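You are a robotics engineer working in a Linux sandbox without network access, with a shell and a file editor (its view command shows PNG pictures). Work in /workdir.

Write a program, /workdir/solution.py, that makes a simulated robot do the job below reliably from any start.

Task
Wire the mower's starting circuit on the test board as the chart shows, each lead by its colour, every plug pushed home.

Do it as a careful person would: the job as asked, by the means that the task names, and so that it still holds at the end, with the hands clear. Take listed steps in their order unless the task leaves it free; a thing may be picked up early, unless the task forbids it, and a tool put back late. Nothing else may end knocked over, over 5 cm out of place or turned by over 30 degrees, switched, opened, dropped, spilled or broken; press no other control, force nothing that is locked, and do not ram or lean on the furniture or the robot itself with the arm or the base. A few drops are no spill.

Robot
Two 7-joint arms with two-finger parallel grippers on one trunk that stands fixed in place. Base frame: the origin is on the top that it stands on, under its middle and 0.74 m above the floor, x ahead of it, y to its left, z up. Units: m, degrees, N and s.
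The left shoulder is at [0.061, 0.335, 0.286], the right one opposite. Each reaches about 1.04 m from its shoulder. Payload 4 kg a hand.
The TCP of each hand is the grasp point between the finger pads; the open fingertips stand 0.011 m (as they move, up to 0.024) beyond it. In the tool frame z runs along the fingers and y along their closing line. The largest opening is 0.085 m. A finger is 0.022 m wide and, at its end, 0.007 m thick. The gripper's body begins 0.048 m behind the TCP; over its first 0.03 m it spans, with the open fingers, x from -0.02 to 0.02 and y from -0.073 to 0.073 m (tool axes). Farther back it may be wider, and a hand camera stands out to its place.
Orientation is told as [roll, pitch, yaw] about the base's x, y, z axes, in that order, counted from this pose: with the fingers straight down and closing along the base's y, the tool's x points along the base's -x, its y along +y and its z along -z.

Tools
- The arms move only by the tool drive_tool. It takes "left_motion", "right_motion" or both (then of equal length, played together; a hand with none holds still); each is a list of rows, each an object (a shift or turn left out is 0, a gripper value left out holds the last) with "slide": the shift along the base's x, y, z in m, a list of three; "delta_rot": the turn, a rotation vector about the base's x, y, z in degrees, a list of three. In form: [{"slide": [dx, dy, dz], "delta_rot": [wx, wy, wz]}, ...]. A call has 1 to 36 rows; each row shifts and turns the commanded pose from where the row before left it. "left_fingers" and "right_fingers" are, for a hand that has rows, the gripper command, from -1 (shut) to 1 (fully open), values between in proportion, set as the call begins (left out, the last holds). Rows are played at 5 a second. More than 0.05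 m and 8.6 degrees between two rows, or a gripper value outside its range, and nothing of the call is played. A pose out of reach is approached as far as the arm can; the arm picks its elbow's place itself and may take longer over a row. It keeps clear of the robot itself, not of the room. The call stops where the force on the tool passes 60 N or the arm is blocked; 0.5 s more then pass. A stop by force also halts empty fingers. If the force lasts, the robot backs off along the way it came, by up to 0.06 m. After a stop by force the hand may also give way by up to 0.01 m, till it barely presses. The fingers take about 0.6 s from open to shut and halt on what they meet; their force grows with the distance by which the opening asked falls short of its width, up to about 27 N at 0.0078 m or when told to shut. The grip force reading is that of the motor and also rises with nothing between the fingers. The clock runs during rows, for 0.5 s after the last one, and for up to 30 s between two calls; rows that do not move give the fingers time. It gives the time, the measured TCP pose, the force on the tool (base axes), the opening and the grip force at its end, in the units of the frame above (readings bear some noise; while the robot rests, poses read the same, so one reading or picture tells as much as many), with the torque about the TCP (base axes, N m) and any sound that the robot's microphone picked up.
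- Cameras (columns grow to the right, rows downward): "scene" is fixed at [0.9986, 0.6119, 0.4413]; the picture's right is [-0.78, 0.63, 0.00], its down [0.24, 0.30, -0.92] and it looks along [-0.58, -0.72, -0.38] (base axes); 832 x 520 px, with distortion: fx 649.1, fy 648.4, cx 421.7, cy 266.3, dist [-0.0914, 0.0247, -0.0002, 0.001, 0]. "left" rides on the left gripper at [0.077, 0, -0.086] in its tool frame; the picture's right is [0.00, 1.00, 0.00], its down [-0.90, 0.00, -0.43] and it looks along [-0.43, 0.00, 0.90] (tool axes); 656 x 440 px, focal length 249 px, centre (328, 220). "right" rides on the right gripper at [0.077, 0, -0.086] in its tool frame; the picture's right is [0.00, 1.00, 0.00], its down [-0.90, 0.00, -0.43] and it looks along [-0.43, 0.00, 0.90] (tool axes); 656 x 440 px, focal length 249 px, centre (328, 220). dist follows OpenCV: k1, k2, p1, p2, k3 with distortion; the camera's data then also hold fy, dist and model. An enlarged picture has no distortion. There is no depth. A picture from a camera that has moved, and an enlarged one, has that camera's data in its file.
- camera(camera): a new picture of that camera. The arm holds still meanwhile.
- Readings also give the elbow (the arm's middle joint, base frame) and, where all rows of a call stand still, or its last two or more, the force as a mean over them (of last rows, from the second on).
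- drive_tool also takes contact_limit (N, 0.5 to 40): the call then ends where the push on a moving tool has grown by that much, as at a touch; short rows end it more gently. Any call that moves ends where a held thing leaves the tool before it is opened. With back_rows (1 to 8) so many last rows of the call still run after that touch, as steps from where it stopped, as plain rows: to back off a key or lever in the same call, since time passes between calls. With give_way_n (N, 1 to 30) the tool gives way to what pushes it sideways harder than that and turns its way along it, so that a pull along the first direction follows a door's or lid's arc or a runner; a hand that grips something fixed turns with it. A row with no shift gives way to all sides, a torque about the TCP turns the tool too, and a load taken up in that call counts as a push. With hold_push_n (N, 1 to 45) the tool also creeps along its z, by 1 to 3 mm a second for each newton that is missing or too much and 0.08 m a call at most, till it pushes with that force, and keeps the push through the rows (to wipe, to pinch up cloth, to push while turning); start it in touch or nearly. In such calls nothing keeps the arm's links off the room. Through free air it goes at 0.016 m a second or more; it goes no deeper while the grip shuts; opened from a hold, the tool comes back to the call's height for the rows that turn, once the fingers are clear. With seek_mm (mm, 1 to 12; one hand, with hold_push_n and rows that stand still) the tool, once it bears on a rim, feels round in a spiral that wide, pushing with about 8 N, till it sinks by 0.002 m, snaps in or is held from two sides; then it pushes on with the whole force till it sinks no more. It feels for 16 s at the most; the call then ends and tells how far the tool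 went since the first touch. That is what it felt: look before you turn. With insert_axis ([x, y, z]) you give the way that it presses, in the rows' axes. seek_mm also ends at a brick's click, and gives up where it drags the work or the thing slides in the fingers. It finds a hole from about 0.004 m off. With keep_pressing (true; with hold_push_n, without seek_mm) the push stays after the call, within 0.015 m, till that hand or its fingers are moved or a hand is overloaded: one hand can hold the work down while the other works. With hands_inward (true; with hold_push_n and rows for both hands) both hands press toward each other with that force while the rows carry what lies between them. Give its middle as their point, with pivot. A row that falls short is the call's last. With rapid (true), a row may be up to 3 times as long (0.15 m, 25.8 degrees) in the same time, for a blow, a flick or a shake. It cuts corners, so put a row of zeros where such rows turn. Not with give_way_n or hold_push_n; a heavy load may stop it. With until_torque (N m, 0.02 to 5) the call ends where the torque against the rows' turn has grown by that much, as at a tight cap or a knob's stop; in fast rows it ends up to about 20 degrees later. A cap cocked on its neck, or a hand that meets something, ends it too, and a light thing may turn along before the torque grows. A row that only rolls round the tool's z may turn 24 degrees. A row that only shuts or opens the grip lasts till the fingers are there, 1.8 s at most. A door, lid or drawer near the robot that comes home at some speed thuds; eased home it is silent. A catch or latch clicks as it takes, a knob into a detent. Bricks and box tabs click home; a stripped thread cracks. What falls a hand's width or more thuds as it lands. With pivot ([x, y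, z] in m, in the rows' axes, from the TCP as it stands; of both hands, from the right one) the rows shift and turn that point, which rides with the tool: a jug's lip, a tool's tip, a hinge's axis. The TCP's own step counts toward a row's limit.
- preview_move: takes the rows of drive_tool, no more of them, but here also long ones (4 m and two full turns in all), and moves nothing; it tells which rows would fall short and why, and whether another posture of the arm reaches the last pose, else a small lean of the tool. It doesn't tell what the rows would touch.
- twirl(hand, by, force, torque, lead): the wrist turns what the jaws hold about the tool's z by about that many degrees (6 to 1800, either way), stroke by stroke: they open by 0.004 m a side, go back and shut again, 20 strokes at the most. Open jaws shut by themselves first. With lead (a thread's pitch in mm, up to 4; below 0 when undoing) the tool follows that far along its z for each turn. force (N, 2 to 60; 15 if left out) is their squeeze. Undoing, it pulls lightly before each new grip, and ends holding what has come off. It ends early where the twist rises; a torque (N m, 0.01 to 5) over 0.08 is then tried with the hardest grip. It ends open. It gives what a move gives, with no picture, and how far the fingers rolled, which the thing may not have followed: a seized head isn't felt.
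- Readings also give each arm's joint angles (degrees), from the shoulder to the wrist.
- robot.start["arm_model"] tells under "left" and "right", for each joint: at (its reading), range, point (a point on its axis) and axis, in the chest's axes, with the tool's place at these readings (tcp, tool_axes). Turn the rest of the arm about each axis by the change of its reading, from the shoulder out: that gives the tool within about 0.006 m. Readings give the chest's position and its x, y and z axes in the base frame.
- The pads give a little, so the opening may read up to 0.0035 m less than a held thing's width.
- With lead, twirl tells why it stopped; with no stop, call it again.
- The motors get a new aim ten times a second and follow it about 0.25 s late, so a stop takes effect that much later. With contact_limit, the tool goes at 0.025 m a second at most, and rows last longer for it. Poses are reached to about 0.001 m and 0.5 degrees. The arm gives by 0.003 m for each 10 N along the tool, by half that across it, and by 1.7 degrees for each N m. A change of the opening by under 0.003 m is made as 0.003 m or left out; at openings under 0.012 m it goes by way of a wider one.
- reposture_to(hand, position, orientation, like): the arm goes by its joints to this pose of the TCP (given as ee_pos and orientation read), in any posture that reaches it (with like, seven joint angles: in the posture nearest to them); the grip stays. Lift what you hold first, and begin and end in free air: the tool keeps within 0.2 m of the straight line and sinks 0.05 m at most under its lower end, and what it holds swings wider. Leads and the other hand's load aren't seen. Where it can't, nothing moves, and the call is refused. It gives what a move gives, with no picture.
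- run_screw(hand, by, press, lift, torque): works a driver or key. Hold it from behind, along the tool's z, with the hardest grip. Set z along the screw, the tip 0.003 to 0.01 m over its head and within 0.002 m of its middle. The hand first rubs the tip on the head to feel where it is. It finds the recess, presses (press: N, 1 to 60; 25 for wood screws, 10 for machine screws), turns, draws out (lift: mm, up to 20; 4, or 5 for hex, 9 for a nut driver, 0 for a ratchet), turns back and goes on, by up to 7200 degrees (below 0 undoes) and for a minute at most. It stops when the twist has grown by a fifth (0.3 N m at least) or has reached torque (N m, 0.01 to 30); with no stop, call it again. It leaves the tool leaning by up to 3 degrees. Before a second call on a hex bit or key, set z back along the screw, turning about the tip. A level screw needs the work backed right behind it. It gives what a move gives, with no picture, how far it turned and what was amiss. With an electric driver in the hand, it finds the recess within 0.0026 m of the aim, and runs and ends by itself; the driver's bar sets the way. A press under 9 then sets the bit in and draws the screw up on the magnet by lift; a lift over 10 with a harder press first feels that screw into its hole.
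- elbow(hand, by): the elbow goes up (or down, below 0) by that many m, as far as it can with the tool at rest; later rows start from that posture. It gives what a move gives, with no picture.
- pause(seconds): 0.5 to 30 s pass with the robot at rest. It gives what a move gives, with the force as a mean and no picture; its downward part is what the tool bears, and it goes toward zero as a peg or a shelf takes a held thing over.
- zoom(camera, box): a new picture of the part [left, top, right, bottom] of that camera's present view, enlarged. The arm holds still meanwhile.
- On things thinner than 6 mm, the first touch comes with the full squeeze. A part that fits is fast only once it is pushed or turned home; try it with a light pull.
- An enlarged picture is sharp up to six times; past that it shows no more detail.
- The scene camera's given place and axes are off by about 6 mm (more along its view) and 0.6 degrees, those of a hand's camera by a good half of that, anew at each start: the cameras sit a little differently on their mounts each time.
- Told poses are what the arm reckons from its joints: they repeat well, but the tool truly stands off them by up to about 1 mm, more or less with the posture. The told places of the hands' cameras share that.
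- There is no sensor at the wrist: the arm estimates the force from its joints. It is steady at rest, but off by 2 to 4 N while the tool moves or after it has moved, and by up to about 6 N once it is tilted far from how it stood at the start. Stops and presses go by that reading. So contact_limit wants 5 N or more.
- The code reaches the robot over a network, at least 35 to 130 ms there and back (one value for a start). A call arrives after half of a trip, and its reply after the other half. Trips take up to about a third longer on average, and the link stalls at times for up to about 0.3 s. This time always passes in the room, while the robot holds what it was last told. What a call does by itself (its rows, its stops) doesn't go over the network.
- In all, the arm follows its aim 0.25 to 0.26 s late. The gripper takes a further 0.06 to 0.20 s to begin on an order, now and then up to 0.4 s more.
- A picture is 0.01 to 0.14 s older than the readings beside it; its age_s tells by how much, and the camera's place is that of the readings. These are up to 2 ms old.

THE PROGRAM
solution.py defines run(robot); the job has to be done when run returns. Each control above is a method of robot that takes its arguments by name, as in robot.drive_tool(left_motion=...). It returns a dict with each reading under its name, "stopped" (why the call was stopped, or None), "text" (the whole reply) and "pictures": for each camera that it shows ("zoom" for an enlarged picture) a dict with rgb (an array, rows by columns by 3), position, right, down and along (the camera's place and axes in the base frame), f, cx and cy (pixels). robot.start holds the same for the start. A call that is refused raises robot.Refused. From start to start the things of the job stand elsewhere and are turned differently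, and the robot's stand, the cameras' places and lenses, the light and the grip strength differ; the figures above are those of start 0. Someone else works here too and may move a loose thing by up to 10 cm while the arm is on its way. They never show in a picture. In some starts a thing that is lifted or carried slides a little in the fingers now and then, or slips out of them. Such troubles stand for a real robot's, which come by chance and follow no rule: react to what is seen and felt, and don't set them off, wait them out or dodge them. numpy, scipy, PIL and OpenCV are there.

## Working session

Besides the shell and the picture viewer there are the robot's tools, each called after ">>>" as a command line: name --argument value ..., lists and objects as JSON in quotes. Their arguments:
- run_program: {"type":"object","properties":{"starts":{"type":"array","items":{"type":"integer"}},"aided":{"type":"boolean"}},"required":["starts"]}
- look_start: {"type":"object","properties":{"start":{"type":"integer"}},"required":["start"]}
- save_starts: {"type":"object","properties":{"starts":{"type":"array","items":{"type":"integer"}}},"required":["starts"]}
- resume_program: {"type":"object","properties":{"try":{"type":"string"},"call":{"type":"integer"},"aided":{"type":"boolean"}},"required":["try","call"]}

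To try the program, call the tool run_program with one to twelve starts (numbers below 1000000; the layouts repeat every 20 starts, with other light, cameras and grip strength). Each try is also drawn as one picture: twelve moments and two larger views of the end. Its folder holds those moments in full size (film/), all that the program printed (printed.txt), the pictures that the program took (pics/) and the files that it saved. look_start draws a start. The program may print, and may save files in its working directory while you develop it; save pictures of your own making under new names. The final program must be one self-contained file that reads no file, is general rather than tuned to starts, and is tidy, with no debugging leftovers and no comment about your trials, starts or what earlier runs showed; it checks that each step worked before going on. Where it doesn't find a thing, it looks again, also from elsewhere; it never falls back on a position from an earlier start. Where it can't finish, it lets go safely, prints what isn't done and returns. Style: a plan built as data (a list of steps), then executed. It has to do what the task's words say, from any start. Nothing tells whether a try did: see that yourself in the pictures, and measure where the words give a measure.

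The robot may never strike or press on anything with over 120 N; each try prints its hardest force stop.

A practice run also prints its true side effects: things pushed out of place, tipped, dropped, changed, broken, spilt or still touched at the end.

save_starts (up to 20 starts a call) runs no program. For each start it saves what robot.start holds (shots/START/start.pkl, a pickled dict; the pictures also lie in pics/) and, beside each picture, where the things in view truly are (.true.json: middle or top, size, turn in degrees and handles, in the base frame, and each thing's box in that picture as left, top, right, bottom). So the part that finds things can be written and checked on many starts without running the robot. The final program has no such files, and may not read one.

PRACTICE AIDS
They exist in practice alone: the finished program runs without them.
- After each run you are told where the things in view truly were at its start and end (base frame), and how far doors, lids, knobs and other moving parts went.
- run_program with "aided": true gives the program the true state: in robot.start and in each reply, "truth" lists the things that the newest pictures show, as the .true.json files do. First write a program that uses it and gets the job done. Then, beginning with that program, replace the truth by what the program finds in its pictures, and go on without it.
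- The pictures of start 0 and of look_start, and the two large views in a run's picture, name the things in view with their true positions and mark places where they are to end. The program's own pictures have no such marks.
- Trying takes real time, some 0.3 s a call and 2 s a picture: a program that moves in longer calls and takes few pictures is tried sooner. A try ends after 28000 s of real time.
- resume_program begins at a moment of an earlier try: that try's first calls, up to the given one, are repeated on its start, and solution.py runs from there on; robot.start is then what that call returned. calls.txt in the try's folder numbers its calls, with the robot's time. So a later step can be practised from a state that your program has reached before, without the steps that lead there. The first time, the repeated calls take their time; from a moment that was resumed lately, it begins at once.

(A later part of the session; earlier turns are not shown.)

```bash
cd /workdir && cat src/d_rig.py src/c_arm.py
```

```text
# ---------------------------------------------------------------------------------------------
# Moving and looking
# ---------------------------------------------------------------------------------------------

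class Rig:
    """The robot, with what it last told and what is known of its cameras and its room."""

    def __init__(self, robot):
        self.robot, self.told = robot, dict(robot.start)
        self.arms = {hand: Arm(robot.start, hand) for hand in HANDS}
        self.room = Room(self.arms)
        self.mounts = {hand: np.zeros(6) for hand in HANDS}
        self.random = np.random.default_rng(0)
        self.sounds = Counter()  # what the microphone has picked up: plugs snap home and pop out
        self.lenses = {}  # each hand's camera, placed in the tool's frame
        for hand in HANDS:
            picture, (position, rotation) = robot.start["pictures"][hand], self.pose(hand)
            self.lenses[hand] = {**picture, "position": (picture["position"] - position) @ rotation,
                                 **{name: picture[name] @ rotation for name in ("right", "down", "along")}}

    def call(self, name, **arguments):
        try:
            reply = getattr(self.robot, name)(**arguments)
        except self.robot.Refused as refusal:
            raise Trouble(f"{name} was refused: {refusal}") from refusal
        self.told.update(reply)
        self.sounds.update(sound for sound in ("snap", "pop") if sound in str(reply.get("heard")))
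        return reply

    def pose(self, hand):
        turn = Rotation.from_euler("xyz", self.told[f"{hand}_orientation"], degrees=True)
        return np.array(self.told[f"{hand}_ee_pos"]), turn.as_matrix() * [-1, 1, -1]

    def joints(self, hand):
        return np.radians(self.told[f"{hand}_joint angles"])

    def opening(self, hand):
        return self.told[f"{hand}_opening"]

    def force(self, hand):
        return np.array(self.told[f"{hand}_ft_force"])

    # ---- straight moves ----

    def drive(self, hand, poses, step=0.02, opening=None, **options):
        """Moves the tool straight through these poses, by at most step a row."""
        (position, rotation), rows = self.pose(hand), []
        for goal, aim in poses:
            shift, turn = goal - position, Rotation.from_matrix(aim @ rotation.T).as_rotvec(degrees=True)
            count = int(max(np.linalg.norm(shift) / step, np.linalg.norm(turn) / 7)) + 1
            rows += [{"slide": (shift / count).tolist(), "delta_rot": (turn / count).tolist()}] * count
            position, rotation = goal, aim
        if opening is not None:
            options[f"{hand}_fingers"] = opening / 0.0425 - 1
        for first in range(0, len(rows), 36):
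            reply = self.call("drive_tool", **{f"{hand}_motion": rows[first:first + 36]}, **options)
            if reply["stopped"]:
                break
        return reply

    def settle(self, hand, pose):
        """Brings the tool to this pose from above, and makes good what it then misses by."""
        position, rotation = pose
        stopped = self.drive(hand, [(position + 0.002 * UP, rotation), pose], step=0.004, contact_limit=14)["stopped"]
        for _ in range(2):
            if not stopped and np.linalg.norm(self.pose(hand)[0] - position) > 0.0006:
                self.drive(hand, [pose])
        note("   settle mm", 1000 * (self.pose(hand)[0] - position), stopped or "")

    def shift(self, hand, by, **options):
        position, rotation = self.pose(hand)
        return self.drive(hand, [(position + by, rotation)], **options)

    def nudge(self, hand, by):
        """Shifts the tool's aim, which may lie inside what it presses on, and waits for the force to settle.
        Tells whether the arm was stopped, which puts its aim back where the tool is."""
        count = min(int(np.linalg.norm(by) / 0.0015) + 1, 33)
        rows = [{"slide": (by / count).tolist()}] * count + [{}] * 3
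        return bool(self.call("drive_tool", **{f"{hand}_motion": rows})["stopped"])

    def set_fingers(self, hand, opening):
        return self.call("drive_tool", **{f"{hand}_motion": [{}] * 3, f"{hand}_fingers": opening / 0.0425 - 1})

    def shake_off(self, hand):
        """Turns the fingers down and opens them wide, so that a lead that has caught on them slides off."""
        position, rotation = self.pose(hand)
        down = Rotation.align_vectors(-UP, rotation[:, 2])[0].as_matrix() @ rotation
        for height in (0.0, 0.03, 0.06, 0.1):
            place = position + (rotation - down) @ FINGERTIP + height * UP
            if place[2] > 0.08 and self.room.hand_cost(hand, place, down, hand_balls(WIDE)) < 0.5:
                self.drive(hand, [(position + height * UP, rotation)], contact_limit=12)
                self.drive(hand, [(place, down)], contact_limit=12)
                self.set_fingers(hand, WIDE)
                break
        self.shift(hand, 0.06 * UP, contact_limit=12)
        self.set_fingers(hand, OPEN)

    # ---- moves by the joints ----

    def hop(self, hand, joints):
        """A short move by the joints."""
        position, rotation, _, _ = self.arms[hand].forward(joints)
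        orientation = Rotation.from_matrix(rotation * [-1, 1, -1]).as_euler("xyz", degrees=True)
        reply = self.call("reposture_to", hand=hand, position=position.tolist(), orientation=orientation.tolist(),
                          like=np.degrees(joints).tolist())
        if reply["stopped"]:
            raise Snagged(f"the {hand} arm was held up on its way")
        if np.linalg.norm(self.pose(hand)[0] - position) > 0.01:
            raise Trouble(f"the {hand} arm didn't get there")

    def travel(self, hand, goal):
        """Takes the empty hand to these joint angles by a way that keeps high and clear of things."""
        arm, start, room = self.arms[hand], self.joints(hand), copy.copy(self.room)
        if np.abs(goal - start).max() < DEG:
            return
        room.arms = {name: self.arms[name].capsules(self.joints(name)) for name in HANDS}
        balls, times = hand_balls(self.opening(hand)), np.linspace(0, 1, 51)
        straight, bulge = start + times[:, None] * (goal - start), np.interp(times, [0, 0.12, 0.88, 1], [0, 1, 1, 0])

        def costs(detours):
            ways = straight + bulge[:, None] * detours[:, None]
            position, rotation, pivots, _ = arm.forward(ways)
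            lowest = (carried(position, rotation, balls[:, :3])[..., 2] - balls[:, 3]).min(-1)
            cost = room.hand_cost(hand, position, rotation, balls, 0.03) + 0.2 * arm.strain(ways)
            cost += room.link_cost(hand, arm.shoulder, pivots[..., 3, :], pivots[..., 5, :])
            cost += (np.maximum(0.26 - lowest, 0) / 0.12) ** 2  # the cords arch that high
            cost = np.where(np.cumprod(np.isinf(cost), 1), 3, np.minimum(cost, 1e4))  # a tight start may be left
            return cost.mean(1) + 0.3 * np.linalg.norm(detours, axis=1) + 0.1 * detours.any(1)

        detours = self.random.normal(size=(90, 7)) * self.random.uniform(0, 0.6, (90, 1))
        detours[:5] = np.outer([0, 0.1, 0.2, 0.35, 0.5], [0, -1, 0, 0, 0, 0.5, 0])
        for spread in (0.15, 0.06, 0):
            cost = costs(detours)
            best = detours[np.argsort(cost)[:4]]
            detours = np.r_[best, np.repeat(best, 10, 0) + self.random.normal(size=(40, 7)) * spread]
        if cost.min() > 100:
            raise Trouble(f"no clear way for the {hand} arm")
        way = straight + bulge[:, None] * best[0]
        corners = way[[0, 6, 44, 50]] if best[0].any() else way[[0, 50]]
        stops = [start]
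        for a, b in zip(corners, corners[1:]):
            count = int(np.max(np.abs(b - a) * [1, 1, 1, 1, 0.8, 0.8, 0.4]) / (40 * DEG)) + 1
            stops += list(np.linspace(a, b, count + 1)[1:])
        for last, joints in zip(stops, stops[1:]):
            try:
                self.hop(hand, joints)
            except Snagged:
                self.hop(hand, last)
                self.shake_off(hand)
                raise

    def park(self, hand):
        if np.abs(self.joints(hand) - self.arms[hand].rest).max() > 10 * DEG:
            self.travel(hand, self.arms[hand].rest)

    def go(self, hand, goal):
        """Brings this hand to the joint angles, with the other one out of its way."""
        self.park(other(hand))
        self.travel(hand, goal)

    def rate(self, hand, position, rotation, cost, start=None, effort=0.0):
        """For ways of the tool (poses along the second axis) with costs so far: their costs with the
        arm's share, and the joint angles along each. effort weighs the move from start to the first pose."""
        arm, chosen = self.arms[hand], np.isfinite(cost)
        cost, result = cost.copy(), np.zeros(position.shape[:2] + (7,))
        if not chosen.any():
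            return cost, result
        joints, elbow, wrist = arm.postures(position[chosen], rotation[chosen])
        toll = arm.strain(joints) + np.tile(self.room.link_cost(hand, arm.shoulder, elbow, wrist) + 0.3 * SWIVELS ** 2, 2)
        toll /= np.sqrt(position.shape[1])
        total, links = toll[:, 0], []
        if start is not None:
            total = total + effort * np.linalg.norm((joints[:, 0] - start) * JOINT_WEIGHTS, axis=-1)
        for k in range(1, position.shape[1]):
            change = joints[:, k, :, None] - joints[:, k - 1, None]
            steps = total[:, None] + 0.5 * ((change * JOINT_WEIGHTS) ** 2).sum(-1)
            steps[np.abs(change).max(-1) > 70 * DEG] = np.inf
            links.append(steps.argmin(-1))
            total = steps.min(-1) + toll[:, k]
        rows, picks = np.arange(len(total)), [total.argmin(1)]
        for link in links[::-1]:
            picks.insert(0, link[rows, picks[0]])
        cost[chosen] += total.min(1)
        result[chosen] = joints[rows[:, None], np.arange(len(picks)), np.array(picks).T]
        return cost, result

    # ---- pictures ----

    def lens_shows(self, hand, points):
        """Which of the points the hand's camera would show now."""
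        (position, rotation), lens = self.pose(hand), View(self.lenses[hand], self.mounts[hand])
        lens.cover_with(hand_balls(self.opening(hand)))
        return lens.shows((points - position) @ rotation)

    def picture(self, hand, points=None, margin=0.0):
        """A picture from the hand's camera; with points, one enlarged on them and a margin in metres."""
        if points is None:
            picture = self.call("camera", camera=hand)["pictures"][hand]
        else:
            position, rotation = self.pose(hand)
            lens, local = View(self.lenses[hand], self.mounts[hand]), (np.atleast_2d(points) - position) @ rotation
            pixels = np.clip(lens.project(local), 0, lens.size)
            margin = margin * lens.focal[0] / np.linalg.norm(local.mean(0) - lens.eye)
            size = lens.size * np.clip(((np.ptp(pixels, axis=0) + 2 * margin) / lens.size).max(), 1 / 6, 1)
            corner = np.clip((pixels.min(0) + pixels.max(0) - size) / 2, 0, lens.size - size)
            picture = self.call("zoom", camera=hand, box=np.r_[corner, corner + size].tolist())["pictures"]["zoom"]
        (position, rotation), lens = self.pose(hand), self.lenses[hand]  # the camera is placed as the tool is told
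        picture = {**picture, "position": position + rotation @ lens["position"],
                   **{name: rotation @ lens[name] for name in ("right", "down", "along")}}
        view, balls = View(picture, self.mounts[hand]), hand_balls(self.opening(hand))
        balls[:, :3] = carried(position, rotation, balls[:, :3])
        links = self.room.posts + [link for name in HANDS for link in self.arms[name].capsules(self.joints(name))[:2]]
        view.cover_with(np.concatenate([balls] + [np.linspace([*a, r], [*b, r], 16) for a, b, r in links]))
        return view

    def look_at(self, points, distance, hands=HANDS, toward=UP, unlike=()):
        """Puts a hand's camera where it sees the points from about that far and from that side, turned
        well away from the rotations in unlike. Tells which hand."""
        slants = np.r_[[[0, 0]], grid(np.radians([15, 30, 45]), np.arange(8) * 45 * DEG)]
        slant, side, roll = np.c_[np.repeat(slants, 12, 0), np.tile(np.arange(12) * 30 * DEG, len(slants))].T
        facing = spin(2, bearing(toward)) @ spin(1, np.arccos(toward[2])) @ spin(2, side) @ spin(1, slant)
        rotation = facing @ spin(2, roll - side) @ spin(1, -10 * DEG) @ DOWNWARD  # the fingers hide the picture's foot
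        eyes = points.mean(0) + distance * facing[..., 2]
        base = 2.5 * slant ** 2
        if self.room.board is not None:
            base += 4 * np.array([hidden_by_board(self.room.board, eye, points).mean() for eye in eyes])
        for earlier in unlike:
            base += 3 * np.maximum(1.5 - Rotation.from_matrix(rotation @ earlier.T).magnitude(), 0)
        sights, options = points + np.linspace(0.15, 0.9, 8)[:, None, None, None] * (eyes[:, None] - points), []
        for hand in hands:
            lens, balls = View(self.lenses[hand], self.mounts[hand]), hand_balls(self.opening(hand))
            position = eyes - turned(rotation, lens.eye)
            pixels = lens.project((points - position[:, None]) @ rotation)
            cost = base + 4 * np.mean(~lens.inside(pixels, 8) | (pixels[..., 1] > 0.54 * lens.size[1]), 1)
            hidden = (self.room.tall_things(sights, hand) < 0.012).any(0)
            cost += 5 * hidden.mean(1)
            cost += self.room.hand_cost(hand, position, rotation, balls, 0.04)
            cost += (np.maximum(0.2 - position[:, 2], 0) / 0.05) ** 2
            cost, joints = self.rate(hand, position[:, None], rotation[:, None], cost, self.joints(hand), 0.25)
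            for i in cheapest(cost, 60):
                own = [segment_distance(sights[:, i], a, b) < r + 0.012 for a, b, r in self.arms[hand].capsules(joints[i, 0])[:2]]
                options.append((cost[i] + 5 * np.mean(np.any(own, (0, 1)) & ~hidden[i]), hand, joints[i, 0]))
        if not options:
            raise Trouble("no arm can look there")
        _, hand, joints = min(options, key=lambda option: option[0])
        self.go(hand, joints)
        return hand


# ---------------------------------------------------------------------------------------------
# The arms and the room they move in
# ---------------------------------------------------------------------------------------------

SWIVELS = span(75 * DEG, 15 * DEG)  # the elbow's places round the line from shoulder to wrist
JOINT_WEIGHTS = np.array([1.0, 1.0, 0.7, 1.0, 0.5, 0.7, 0.3])
REST = np.radians([70, 15, 0, 70, 0, 95, 0])  # high up and out to the arm's own side
FINGERTIP, PAD_HALF = np.array([0.0, 0.0, 0.024]), 0.011
DOWNWARD = np.diag([1.0, -1.0, -1.0])  # the tool's axes with the fingers down and the camera toward x


def hand_balls(opening):
    """Balls that fill the hand, as rows of x, y, z and radius in the tool's frame."""
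    gap = opening / 2
    paired = [(0.007, gap + 0.004, 0.019, 0.005), (-0.007, gap + 0.004, 0.019, 0.005),
              (0, gap + 0.003, 0.003, 0.012), (0, gap + 0.004, -0.012, 0.013), (0, gap + 0.016, -0.032, 0.019),
              (0, 0.049, -0.058, 0.02), (0, 0.051, -0.08, 0.02), (0, 0.02, -0.07, 0.025), (0, 0.02, -0.095, 0.027),
              (0.057, 0.03, -0.158, 0.026)]
    single = [(-0.043, 0, -0.095, 0.02), (-0.043, 0, -0.115, 0.02), (0.05, 0, -0.11, 0.02), (0.081, 0, -0.102, 0.023),
              (0.057, 0, -0.158, 0.026), (0, 0, -0.125, 0.044), (0, 0, -0.16, 0.048), (0, 0, -0.21, 0.052),
              (0, 0, -0.26, 0.052), (0, 0, -0.31, 0.056)]
    return np.concatenate([paired, np.multiply(paired, [1, -1, 1, 1]), single])


def carried(position, rotation, points):
    """Points of the tool's frame in the base frame, for one or many poses of the tool."""
    return position[..., None, :] + points @ transposed(rotation)


def crowding(clearance, wanted):
    """The cost of having less clearance than wanted; none at all is ruled out."""
    return np.where(clearance < 0, np.inf, (np.maximum(wanted - clearance, 0) / wanted) ** 2)


def cheapest(costs, count):
    """The indices of the few least costs that are finite."""
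    order = np.argsort(costs)[:count]
    return order[np.isfinite(costs[order])]


class Arm:
    """An arm's joints, from the robot's own model."""

    def __init__(self, start, hand):
        model, chest, middle = start["arm_model"][hand], np.array(start["chest axes"]), start["chest position"]
        self.at, self.limits = np.radians(model["at"]), np.radians(model["range"]).T
        self.limits[0, 3] = 12 * DEG  # an arm stretched further can't be steered
        self.pivots, self.axes = model["point"] @ chest + middle, unit(model["axis"] @ chest)
        self.tcp, self.tool = model["tcp"] @ chest + middle, (model["tool_axes"] @ chest).T
        tcp, _, pivots, axes = self.forward(np.zeros(7))
        self.signs = np.sign(axes.sum(1))
        self.shoulder = np.r_[pivots[0, :2], pivots[1, 2]]
        self.upper, self.fore, self.wrist = np.diff(np.r_[pivots[1::2, 2], tcp[2]])
        self.offsets = np.diff(pivots[[0, 2, 4], 1])
        self.rest = REST * self.signs * [np.sign(self.shoulder[1]), 1, 1, 1, 1, 1, 1]

    def forward(self, joints):
        """The tool's position and rotation and the joints' pivots and axes at these joint angles."""
        rotation, shift, pivots, axes = np.eye(3), np.zeros(joints.shape[:-1] + (3,)), [], []
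        for i in range(7):
            pivots.append(rotation @ self.pivots[i] + shift)
            axes.append(rotation @ self.axes[i] + 0 * shift)
            turn = Rotation.from_rotvec(np.reshape(joints[..., i] - self.at[i], (-1, 1)) * self.axes[i])
            rotation = rotation @ turn.as_matrix().reshape(joints.shape[:-1] + (3, 3))
            shift = pivots[-1] - rotation @ self.pivots[i]
        return rotation @ self.tcp + shift, rotation @ self.tool, np.stack(pivots, -2), np.stack(axes, -2)

    def postures(self, position, rotation):
        """For each tool pose, the joint angles, elbow and wrist for every swivel and both flips of the wrist."""
        aim = way = (position - self.wrist * rotation[..., 2] - self.shoulder)[..., None, :]
        for _ in range(3):
            reach = np.linalg.norm(way, axis=-1, keepdims=True)
            along = way / reach
            above = unit(UP - along * along[..., 2:])
            outward = np.cos(SWIVELS)[:, None] * above + np.sin(SWIVELS)[:, None] * np.cross(along, above)
            cosine = np.clip((self.upper ** 2 + reach ** 2 - self.fore ** 2) / (2 * self.upper * reach), -1, 1)
            upper = cosine * along + np.sqrt(1 - cosine ** 2) * outward
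            side = np.where((upper * aim)[..., :2].sum(-1) < 0, -1, 1)
            angles = [bearing(upper * side[..., None]), side * np.arccos(np.clip(upper[..., 2], -1, 1))]
            first = spin(2, angles[0]) @ spin(1, angles[1])
            fore = turned(transposed(first), unit(way - self.upper * upper))
            angles += [bearing(fore), np.arccos(fore[..., 2])]
            second = first @ spin(2, angles[2]) @ spin(1, angles[3])
            way = aim - self.offsets[0] * first[..., 1] - self.offsets[1] * second[..., 1]
        rest = transposed(second) @ (rotation * [-1, -1, 1])[..., None, :, :]
        angles += [bearing(rest[..., 2]), np.arccos(np.clip(rest[..., 2, 2], -1, 1)),
                   np.arctan2(rest[..., 2, 1], -rest[..., 2, 0])]
        joints = np.stack(angles, -1)
        flipped = wrap(joints * [1, 1, 1, 1, 1, -1, 1] + [0, 0, 0, 0, np.pi, 0, np.pi])
        joints = np.concatenate([joints, flipped], -2) * self.signs
        return joints, self.shoulder + self.upper * upper, self.shoulder + aim

    def strain(self, joints):
        """The cost of joint angles near their limits."""
        margin = np.minimum(joints - self.limits[0], self.limits[1] - joints)
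        return crowding(margin - 3 * DEG, 15 * DEG).sum(-1)

    def capsules(self, joints):
        """The arm above its shoulder as capsules: one end, the other, radius."""
        tcp, _, pivots, _ = self.forward(joints)
        return [(pivots[1], pivots[3], 0.06), (pivots[3], pivots[5], 0.06), (pivots[5], tcp, 0.1)]


class Room:
    """What the arms have to keep clear of."""

    def __init__(self, arms):
        self.board = self.chart = None
        self.plugged = set()  # the sockets that hold a plug
        self.posts = [(arm.shoulder * [1, 1, 0], arm.shoulder, 0.05) for arm in arms.values()]
        self.posts += [(np.zeros(3), np.array([-0.2, 0, 1.0]), 0.035), (np.zeros(3), np.array([0.04, 0, 0.08]), 0.05)]
        self.arms = {hand: arm.capsules(arm.rest) for hand, arm in arms.items()}

    def socket(self, name):
        return placed(self.board, SOCKETS[name])

    def tall_things(self, points, hand, own_base=True):
        """The distance from the robot's other parts, from the chart and from the unseen room behind the robot."""
        posts = [post for name, post in zip(HANDS + (None, None), self.posts) if own_base or name != hand]
        posts += self.arms[other(hand)]
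        distance = np.min([segment_distance(points, a, b) - radius for a, b, radius in posts], 0)
        distance = np.minimum(distance, box_distance(points, (-9, -9, -9), (-0.07, 9, 0.27)))
        if self.chart is not None:
            local = relative(self.chart, points)
            top = CHART_HEIGHT * np.sin(CHART_SLOPE)
            body = box_distance(local, (-CHART_DEPTH, -CHART_HALF_WIDTH, -9), (0, CHART_HALF_WIDTH, top))
            face = local[..., 0] * np.sin(CHART_SLOPE) + local[..., 2] * np.cos(CHART_SLOPE)
            distance = np.minimum(distance, np.maximum(body, face) - 0.005)
        return distance

    def in_sight(self, view, hand, points):
        """Which of the points the picture shows with neither the board, the chart nor the robot before them."""
        seen = view.shows(points)
        shown = points[seen]
        sights = shown + np.array([0, 0.04, 0.1, 0.2, 0.35, 0.5, 0.65])[:, None, None] * (view.eye - shown)
        seen[seen] = ~hidden_by_board(self.board, view.eye, shown) & (self.tall_things(sights, hand) > 0).all(0)
        return seen

    def low_things(self, points):
        """The distance from the board and the plugs in it, with the rise of their cords."""
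        distance = np.full(points.shape[:-1], 0.05)
        if self.board is not None:
            local = relative(self.board, points)
            near = (np.abs(local) < [0.2, 0.3, 0.26]).all(-1)
            local = local[near]
            distances = [box_distance(local, low, high) for low, high, _ in BOARD_BOXES]
            for name in self.plugged:
                foot = np.array(SOCKETS[name])
                distances.append(segment_distance(local, foot, foot + UP * 0.055) - 0.007)
            distance[near] = np.minimum(np.min(distances, 0), 0.05)
        return distance

    def hand_cost(self, hand, position, rotation, balls, wanted=0.015):
        """The cost of the hand's nearness to things, at each of the tool's poses."""
        centres, radii = carried(position, rotation, balls[:, :3]), balls[:, 3]
        low = np.minimum(self.low_things(centres), np.where(radii > 0.015, centres[..., 2], 1)) - radii
        low = np.where(low + radii < 0.05, low, 1)
        tall = self.tall_things(centres, hand) - radii
        return crowding(low.min(-1), wanted) + crowding(tall.min(-1), 0.04)

    def link_cost(self, hand, shoulder, elbow, wrist):
        """The cost of the upper arm's and the forearm's nearness to things."""
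        points = [shoulder + t * (elbow - shoulder) for t in (0.6, 1.0)]
        points += [elbow + t * (wrist - elbow) for t in (0.25, 0.5, 0.75)]
        points = np.stack(points, -2)
        clearance = np.minimum(self.tall_things(points, hand, own_base=False), points[..., 2] - 0.15)
        return crowding(clearance.min(-1) - 0.055, 0.05)


def other(hand):
    return HANDS[1 - HANDS.index(hand)]
```

```bash
cd /workdir && ls runs | tail -15; for s in 805 806; do grep -n -E "load|pressed|pinch|peck|move|SEATED" runs/041_start$s/notes.txt | sed -n 1,400p | awk -F'[][ ]' '{print}' | awk 'NR<=70' | cut -c1-150; echo; done
```

```text
040_start717
040_start718
040_start719
041_start802
041_start804
041_start805
041_start806
041_start807
041_start808
041_start809
041_start810
041_start811
041_start812
041_start815
041_start816
50:[104 t215] move left 2.9 [0.345, -0.201, 0.006, 27.0, -0.0, 0.0, 180.0, 0.0] [0.333, -0.059, 0.006, 27.0, 0.0, 0.0, 180.0, 0.0]
61:[145 t281] move left 3.3 [0.356, -0.231, 0.006, 5.0, 0.0, 30.0, 180.0, 0.0] [0.156, -0.446, 0.094, 45.0, 90.0, 30.0, 180.0, 0.0]
71:[168 t318] peck [0. 0. 0.] depth 4.334
72:[168 t318]       load [0. 0. 0.] [0. 0. 0.] 0.012
73:[169 t320]       load [0.2 2.9 3.5] [-0.2 -0.2 -0.8] 0.012
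74:[170 t322]       load [3.3 0.8 5.1] [-0.4  0.  -4.2] 0.012
75:[171 t324]    pressed 10 - [4.  2.  0.1]
79:[172 t324]       load [0. 0. 0.] [0. 0. 0.] 0.012
80:[173 t326]       load [-2.   0.7  7.3] [-0.8 -1.  -1. ] 0.012
81:[174 t329]       load [-1.6  5.4 15.6] [-1.3 -1.4 -1.9] 0.012
82:[175 t331]       load [-2.   5.3 19.3] [-1.9 -1.4 -3.4] 0.012
83:[176 t333]       load [-3.1  2.3 19.8] [-2.2 -1.4 -5.5] 0.012
84:[177 t334]       load [-1.8  2.  20.7] [-2.1 -1.  -6.4] 0.0116
85:[178 t336]       load [-0.4  0.8 21.2] [-2.2 -1.  -6.6] 0.0116
86:[179 t337]       load [-0.2  1.4 22.4] [-2.1 -1.  -6.9] 0.0116
87:[181 t343]    pressed 22 - [-2.6 -1.8  0.8]
89:[184 t349]    pinch 0.0072 25.6
90:[184 t349]       load [0. 0. 0.] [0. 0. 0.] 0.0072
91:[185 t351]       load [ 1.2  1.3 10. ] [-0.1 -1.   0.1] 0.0072
92:[186 t354]       load [ 1.5  3.1 18.7] [ 0.2 -2.  -0.4] 0.0072
93:[187 t356]       load [ 0.3  5.3 27.4] [ 0.7 -2.4 -0.9] 0.0072
94:[188 t358]       load [ 1.2  3.9 31.8] [ 0.5 -2.1 -1.2] 0.0072
95:[189 t360]       load [ 0.6  2.3 31.5] [ 0.6 -2.  -1.2] 0.0072
96:[190 t365]    pressed 32 - [ 1.4 -1.   2.8]
98:[193 t369]    pinch 0.0072 25.6
99:[193 t369]       load [0. 0. 0.] [0. 0. 0.] 0.0072
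100:[194 t372]       load [-1.   0.1 10.8] [ 0.4 -1.3 -0.4] 0.0072
101:[195 t374]       load [ 0.4  3.5 20.5] [ 0.5 -2.1 -1. ] 0.0072
102:[196 t377]       load [-1.3  5.1 28.9] [ 0.  -3.  -1.9] 0.0072
103:[197 t379]       load [-2.3  6.3 37.7] [-0.4 -3.  -2.4] 0.0076
104:[199 t383]    pressed 42 - [-0.6  3.9  3. ]
105:[202 t391] SEATED solenoid COIL [1. 1. 7.]
106:[202 t391] move right 0.1 [0.156, -0.446, 0.101, 300.0, 90.0, 60.0, 0.0, 0.0] [0.156, -0.446, 0.101, 300.0, 90.0, 60.0, 0.0, 0.0]
108:[215 t414]    pinch 0.0116 17.5
110:[218 t419]    pinch 0.0116 26
111:[218 t419]       load [0. 0. 0.] [0. 0. 0.] 0.0116
112:[219 t421]       load [-0.5  0.2  8.5] [ 0.2 -0.9 -6.4] 0.0116
113:[220 t423]    pressed 32 snap [-0.8  1.5 -0.1]
115:[223 t426]    pinch 0.0116 16.7
116:[225 t434] move right 3.8 [0.156, -0.446, 0.087, 315.0, 90.0, 48.0, 0.0, 0.0] [0.133, -0.119, 0.006, 195.0, 0.0, 48.0, 0.0, 0.0]
125:[261 t501] move left 2.6 [0.313, -0.066, 0.006, 28.0, 0.0, 30.0, 180.0, 0.0] [0.156, -0.446, 0.094, 30.0, 90.0, 30.0, 180.0, 0.0]
139:[300 t576] peck [0. 0. 0.] depth 5.47
140:[300 t576]       load [0. 0. 0.] [0. 0. 0.] 0.0116
141:[301 t578]       load [0.7 1.7 3.2] [-0.1  0.  -0.2] 0.0116
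142:[302 t579]       load [0.2 3.8 5.4] [ 0.1  0.  -3.7] 0.0116
143:[303 t582]    pressed 10 - [ 1.1  2.  -2.8]
147:[304 t582]       load [0. 0. 0.] [0. 0. 0.] 0.0116
148:[305 t584]       load [-2.1  4.3 10.4] [ 0.6 -0.1 -0.7] 0.0116
149:[306 t587]       load [-1.5  3.  16.1] [ 0.7 -0.1 -2.4] 0.0116
150:[307 t589]       load [-0.3  1.  17.1] [ 0.3  0.  -6.5] 0.0116
151:[308 t593]    pressed 22 snap [-1.1 -4.7  1.5]
153:[313 t599]    pinch 0.0092 0
154:[316 t606] SEATED solenoid COIL [-0.  0.  0.]
157:[322 t612] move right 4.2 [0.126, -0.212, 0.006, 160.0, 0.0, 48.0, 0.0, 0.0] [0.266, -0.588, 0.074, 270.0, 90.0, 48.0, 0.0, 0.0]
167:[353 t671] peck [0. 0. 0.] depth 2.021
168:[353 t671]       load [0. 0. 0.] [0. 0. 0.] 0.012
169:[354 t673]       load [-1.   3.   5.5] [ 0.2 -0.2 -3.3] 0.012
170:[355 t675]       load [-0.1  2.4  2.3] [-0.1  0.1 -6.1] 0.012
171:[356 t676]    pressed 10 - [-1.6  3.5  0.3]
175:[357 t676]       load [0. 0. 0.] [0. 0. 0.] 0.012
176:[358 t679]       load [ 1.1 -1.  13. ] [ 0.4 -1.1 -2.6] 0.012
177:[359 t681]       load [ 1.  -0.1 17.1] [ 0.5 -1.5 -6.7] 0.012
178:[360 t684]    pressed 22 snap [ 3.2  1.2 -1.5]
180:[365 t690]    pinch 0.0096 0.6
181:[368 t698] SEATED switch START [0. 0. 0.]
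188:[375 t702] move right 1.9 [0.283, -0.927, 0.006, 7.0, 1.0, 30.0, 180.0, 0.0] [0.161, -0.601, 0.12, 15.0, 90.0, 30.0, 180.0, 0.0]
198:[400 t748] peck [0. 0. 0.] depth 8.562
202:[401 t748]       load [0. 0. 0.] [0. 0. 0.] 0.012
203:[402 t751]       load [ 1.3 -0.2  4.7] [-0.4  0.  -7. ] 0.012
204:[403 t753]    pressed 22 snap [ 1.1 -0.4 -0.5]

48:[89 t183] move right 2.9 [0.36, -0.066, 0.006, 10.0, -2.0, 15.0, 180.0, 0.0] [0.156, -0.446, 0.094, -30.0, 90.0, 15.0, 180.0, 0.0]
58:[113 t225] peck [0. 0. 0.] depth 7.842
62:[114 t225]       load [0. 0. 0.] [0. 0. 0.] 0.0121
63:[115 t228]       load [-0.8 -0.2  5.4] [-0.1  0.  -6.8] 0.0121
64:[116 t230]    pressed 22 snap [-1.4  0.2  0. ]
66:[119 t235]    pinch 0.0095 0
67:[122 t242] SEATED solenoid COIL [-0.  0.  0.]
70:[128 t251] move left 2.5 [0.274, -0.195, 0.006, 48.0, 1.0, 23.0, 180.0, 0.0] [0.266, -0.588, 0.074, 75.0, 90.0, 23.0, 180.0, 0.0]
75:[138 t272] move left 2.2 [0.276, -0.195, 0.007, 47.0, 9.0, 23.0, 180.0, 0.0] [0.266, -0.588, 0.074, 75.0, 90.0, 23.0, 180.0, 0.0]
85:[162 t307] peck [0. 0. 0.] depth 4.901
86:[162 t307]       load [0. 0. 0.] [0. 0. 0.] 0.0115
87:[163 t309]       load [ 0.4 -0.7  1.2] [ 0.  -0.1 -4. ] 0.0115
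88:[164 t311]    pressed 10 - [ 0.5 -1.3  0.3]
93:[169 t318]    pinch 0.0076 42.7
94:[169 t318]       load [0. 0. 0.] [0. 0. 0.] 0.0076
95:[170 t320]       load [-0.4  0.9  6.8] [ 0.1 -1.4 -0.5] 0.0076
96:[171 t322]       load [-1.6  3.3 12.3] [ 0.2 -2.6 -1.1] 0.0076
97:[172 t325]       load [-1.2  7.  19.4] [ 0.5 -3.4 -1.6] 0.0076
98:[174 t329]    pressed 32 - [0.6 2.4 1.8]
99:[177 t337] SEATED switch START [ 0. -0.  6.]
100:[177 t337] move right 0.1 [0.266, -0.588, 0.081, 270.0, 90.0, 60.0, 0.0, 0.0] [0.266, -0.588, 0.081, 270.0, 90.0, 60.0, 0.0, 0.0]
102:[187 t357]    pinch 0.0115 17.8
104:[190 t362]    pinch 0.0049 39.5
106:[194 t367]    pinch 0.0121 20.3
108:[197 t371]    pinch 0.0115 17.6
109:[199 t379] move right 4.3 [0.266, -0.588, 0.067, 15.0, 90.0, 41.0, 0.0, 0.0] [0.393, -0.499, 0.006, 15.0, 0.0, 41.0, 0.0, 0.0]
117:[227 t426] move right 1.4 [0.379, -0.499, 0.006, 4.0, 1.0, 15.0, 180.0, 0.0] [0.266, -0.588, 0.074, 30.0, 90.0, 15.0, 180.0, 0.0]
122:[235 t440] move right 0.5 [0.38, -0.498, 0.008, -3.0, 17.0, 23.0, 180.0, 0.0] [0.266, -0.588, 0.074, 15.0, 90.0, 23.0, 180.0, 0.0]
136:[267 t493] peck [0. 0. 0.] depth 4.409
137:[267 t493]       load [0. 0. 0.] [0. 0. 0.] 0.0115
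138:[268 t495]       load [0.3 0.9 3.1] [ 0.2  0.2 -3. ] 0.0115
139:[269 t497]    pressed 10 - [-1.3 -1.  -1.5]
143:[270 t497]       load [0. 0. 0.] [0. 0. 0.] 0.0115
144:[271 t500]       load [ 1.4  2.9 13.3] [ 0.1 -0.2 -2.5] 0.0115
145:[272 t502]       load [ 0.6  0.6 15.5] [ 0.3  0.1 -6.6] 0.0115
146:[273 t504]    pressed 22 snap [ 0.2 -1.   2.1]
148:[278 t510]    pinch 0.0088 0.1
149:[281 t518] SEATED switch START [ 0. -0.  0.]
156:[290 t525] move right 1.4 [0.223, -0.789, 0.006, 8.0, -0.0, 23.0, 180.0, 0.0] [0.161, -0.601, 0.12, 30.0, 90.0, 23.0, 180.0, 0.0]
166:[315 t564] peck [0. 0. 0.] depth 7.49
170:[316 t564]       load [0. 0. 0.] [0. 0. 0.] 0.0121
171:[317 t567]       load [ 1.3 -2.8  7.1] [ 0.2 -0.3 -6. ] 0.0121
172:[318 t568]    pressed 22 snap [-1.  -0.5  2.4]
174:[322 t575]    pinch 0.0088 0.2
175:[325 t582] SEATED battery + [ 0. -0.  0.]
178:[331 t588] move right 1.1 [0.253, -0.83, 0.006, -46.0, 2.0, 30.0, 180.0, 0.0] [0.156, -0.4, 0.094, -0.0, 90.0, 30.0, 180.0, 0.0]
188:[355 t626] peck [0. 0. 0.] depth 4.39
189:[355 t626]       load [0. 0. 0.] [0. 0. 0.] 0.0115
190:[356 t628]       load [ 1.4 -1.5  9.3] [ 0.6 -0.1 -2.2] 0.0115
191:[357 t630]       load [ 1.8 -0.1  9.1] [ 0.4 -0.3 -2.4] 0.0115
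192:[358 t631]       load [-0.1 -0.4  8.8] [ 0.6 -0.3 -2.5] 0.0115
193:[359 t633]    pressed 10 - [-0.1 -2.   0.6]
197:[360 t633]       load [0. 0. 0.] [0. 0. 0.] 0.0115
198:[361 t636]       load [ 0.   1.6 10.3] [-0.1  0.1 -5.6] 0.0115
199:[362 t638]    pressed 22 snap [-1.2  2.1  2.9]
201:[366 t644]    pinch 0.0079 15.1
202:[369 t652] SEATED solenoid IN [0. 0. 1.]
208:[374 t655] move left 2.8 [0.248, -0.243, 0.006, -4.0, -4.0, 15.0, 180.0, 0.0] [0.156, -0.354, 0.094, 30.0, 90.0, 15.0, 180.0, 0.0]
218:[402 t705] peck [0. 0. 0.] depth 4.753
219:[402 t705]       load [0. 0. 0.] [0. 0. 0.] 0.0115
220:[403 t707]       load [0.3 1.7 2.4] [ 0.3  0.2 -3.8] 0.0115
221:[404 t709]    pressed 10 - [0.  0.8 0.4]
225:[405 t709]       load [0. 0. 0.] [0. 0. 0.] 0.0115
226:[406 t712]       load [-0.4  3.   5.6] [-0.2 -0.1 -5.6] 0.0115
227:[407 t713]    pressed 22 snap [-0.2  0.3  0.5]
229:[411 t719]    pinch 0.0088 0.1
230:[414 t727] SEATED solenoid OUT [0. 0. 0.]
233:[420 t733] move left 3.6 [0.236, -0.217, 0.006, 11.0, -3.0, 15.0, 180.0, 0.007] [0.266, -0.447, 0.074, 60.0, 90.0, 15.0, 180.0, 0.007]
238:[426 t742] move left 2.8 [0.237, -0.218, 0.008, 26.0, 8.0, 15.0, 180.0, 0.007] [0.266, -0.447, 0.074, 60.0, 90.0, 15.0, 180.0, 0.007]
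248:[451 t779] peck [0. 0. 0.] depth 4.323
```

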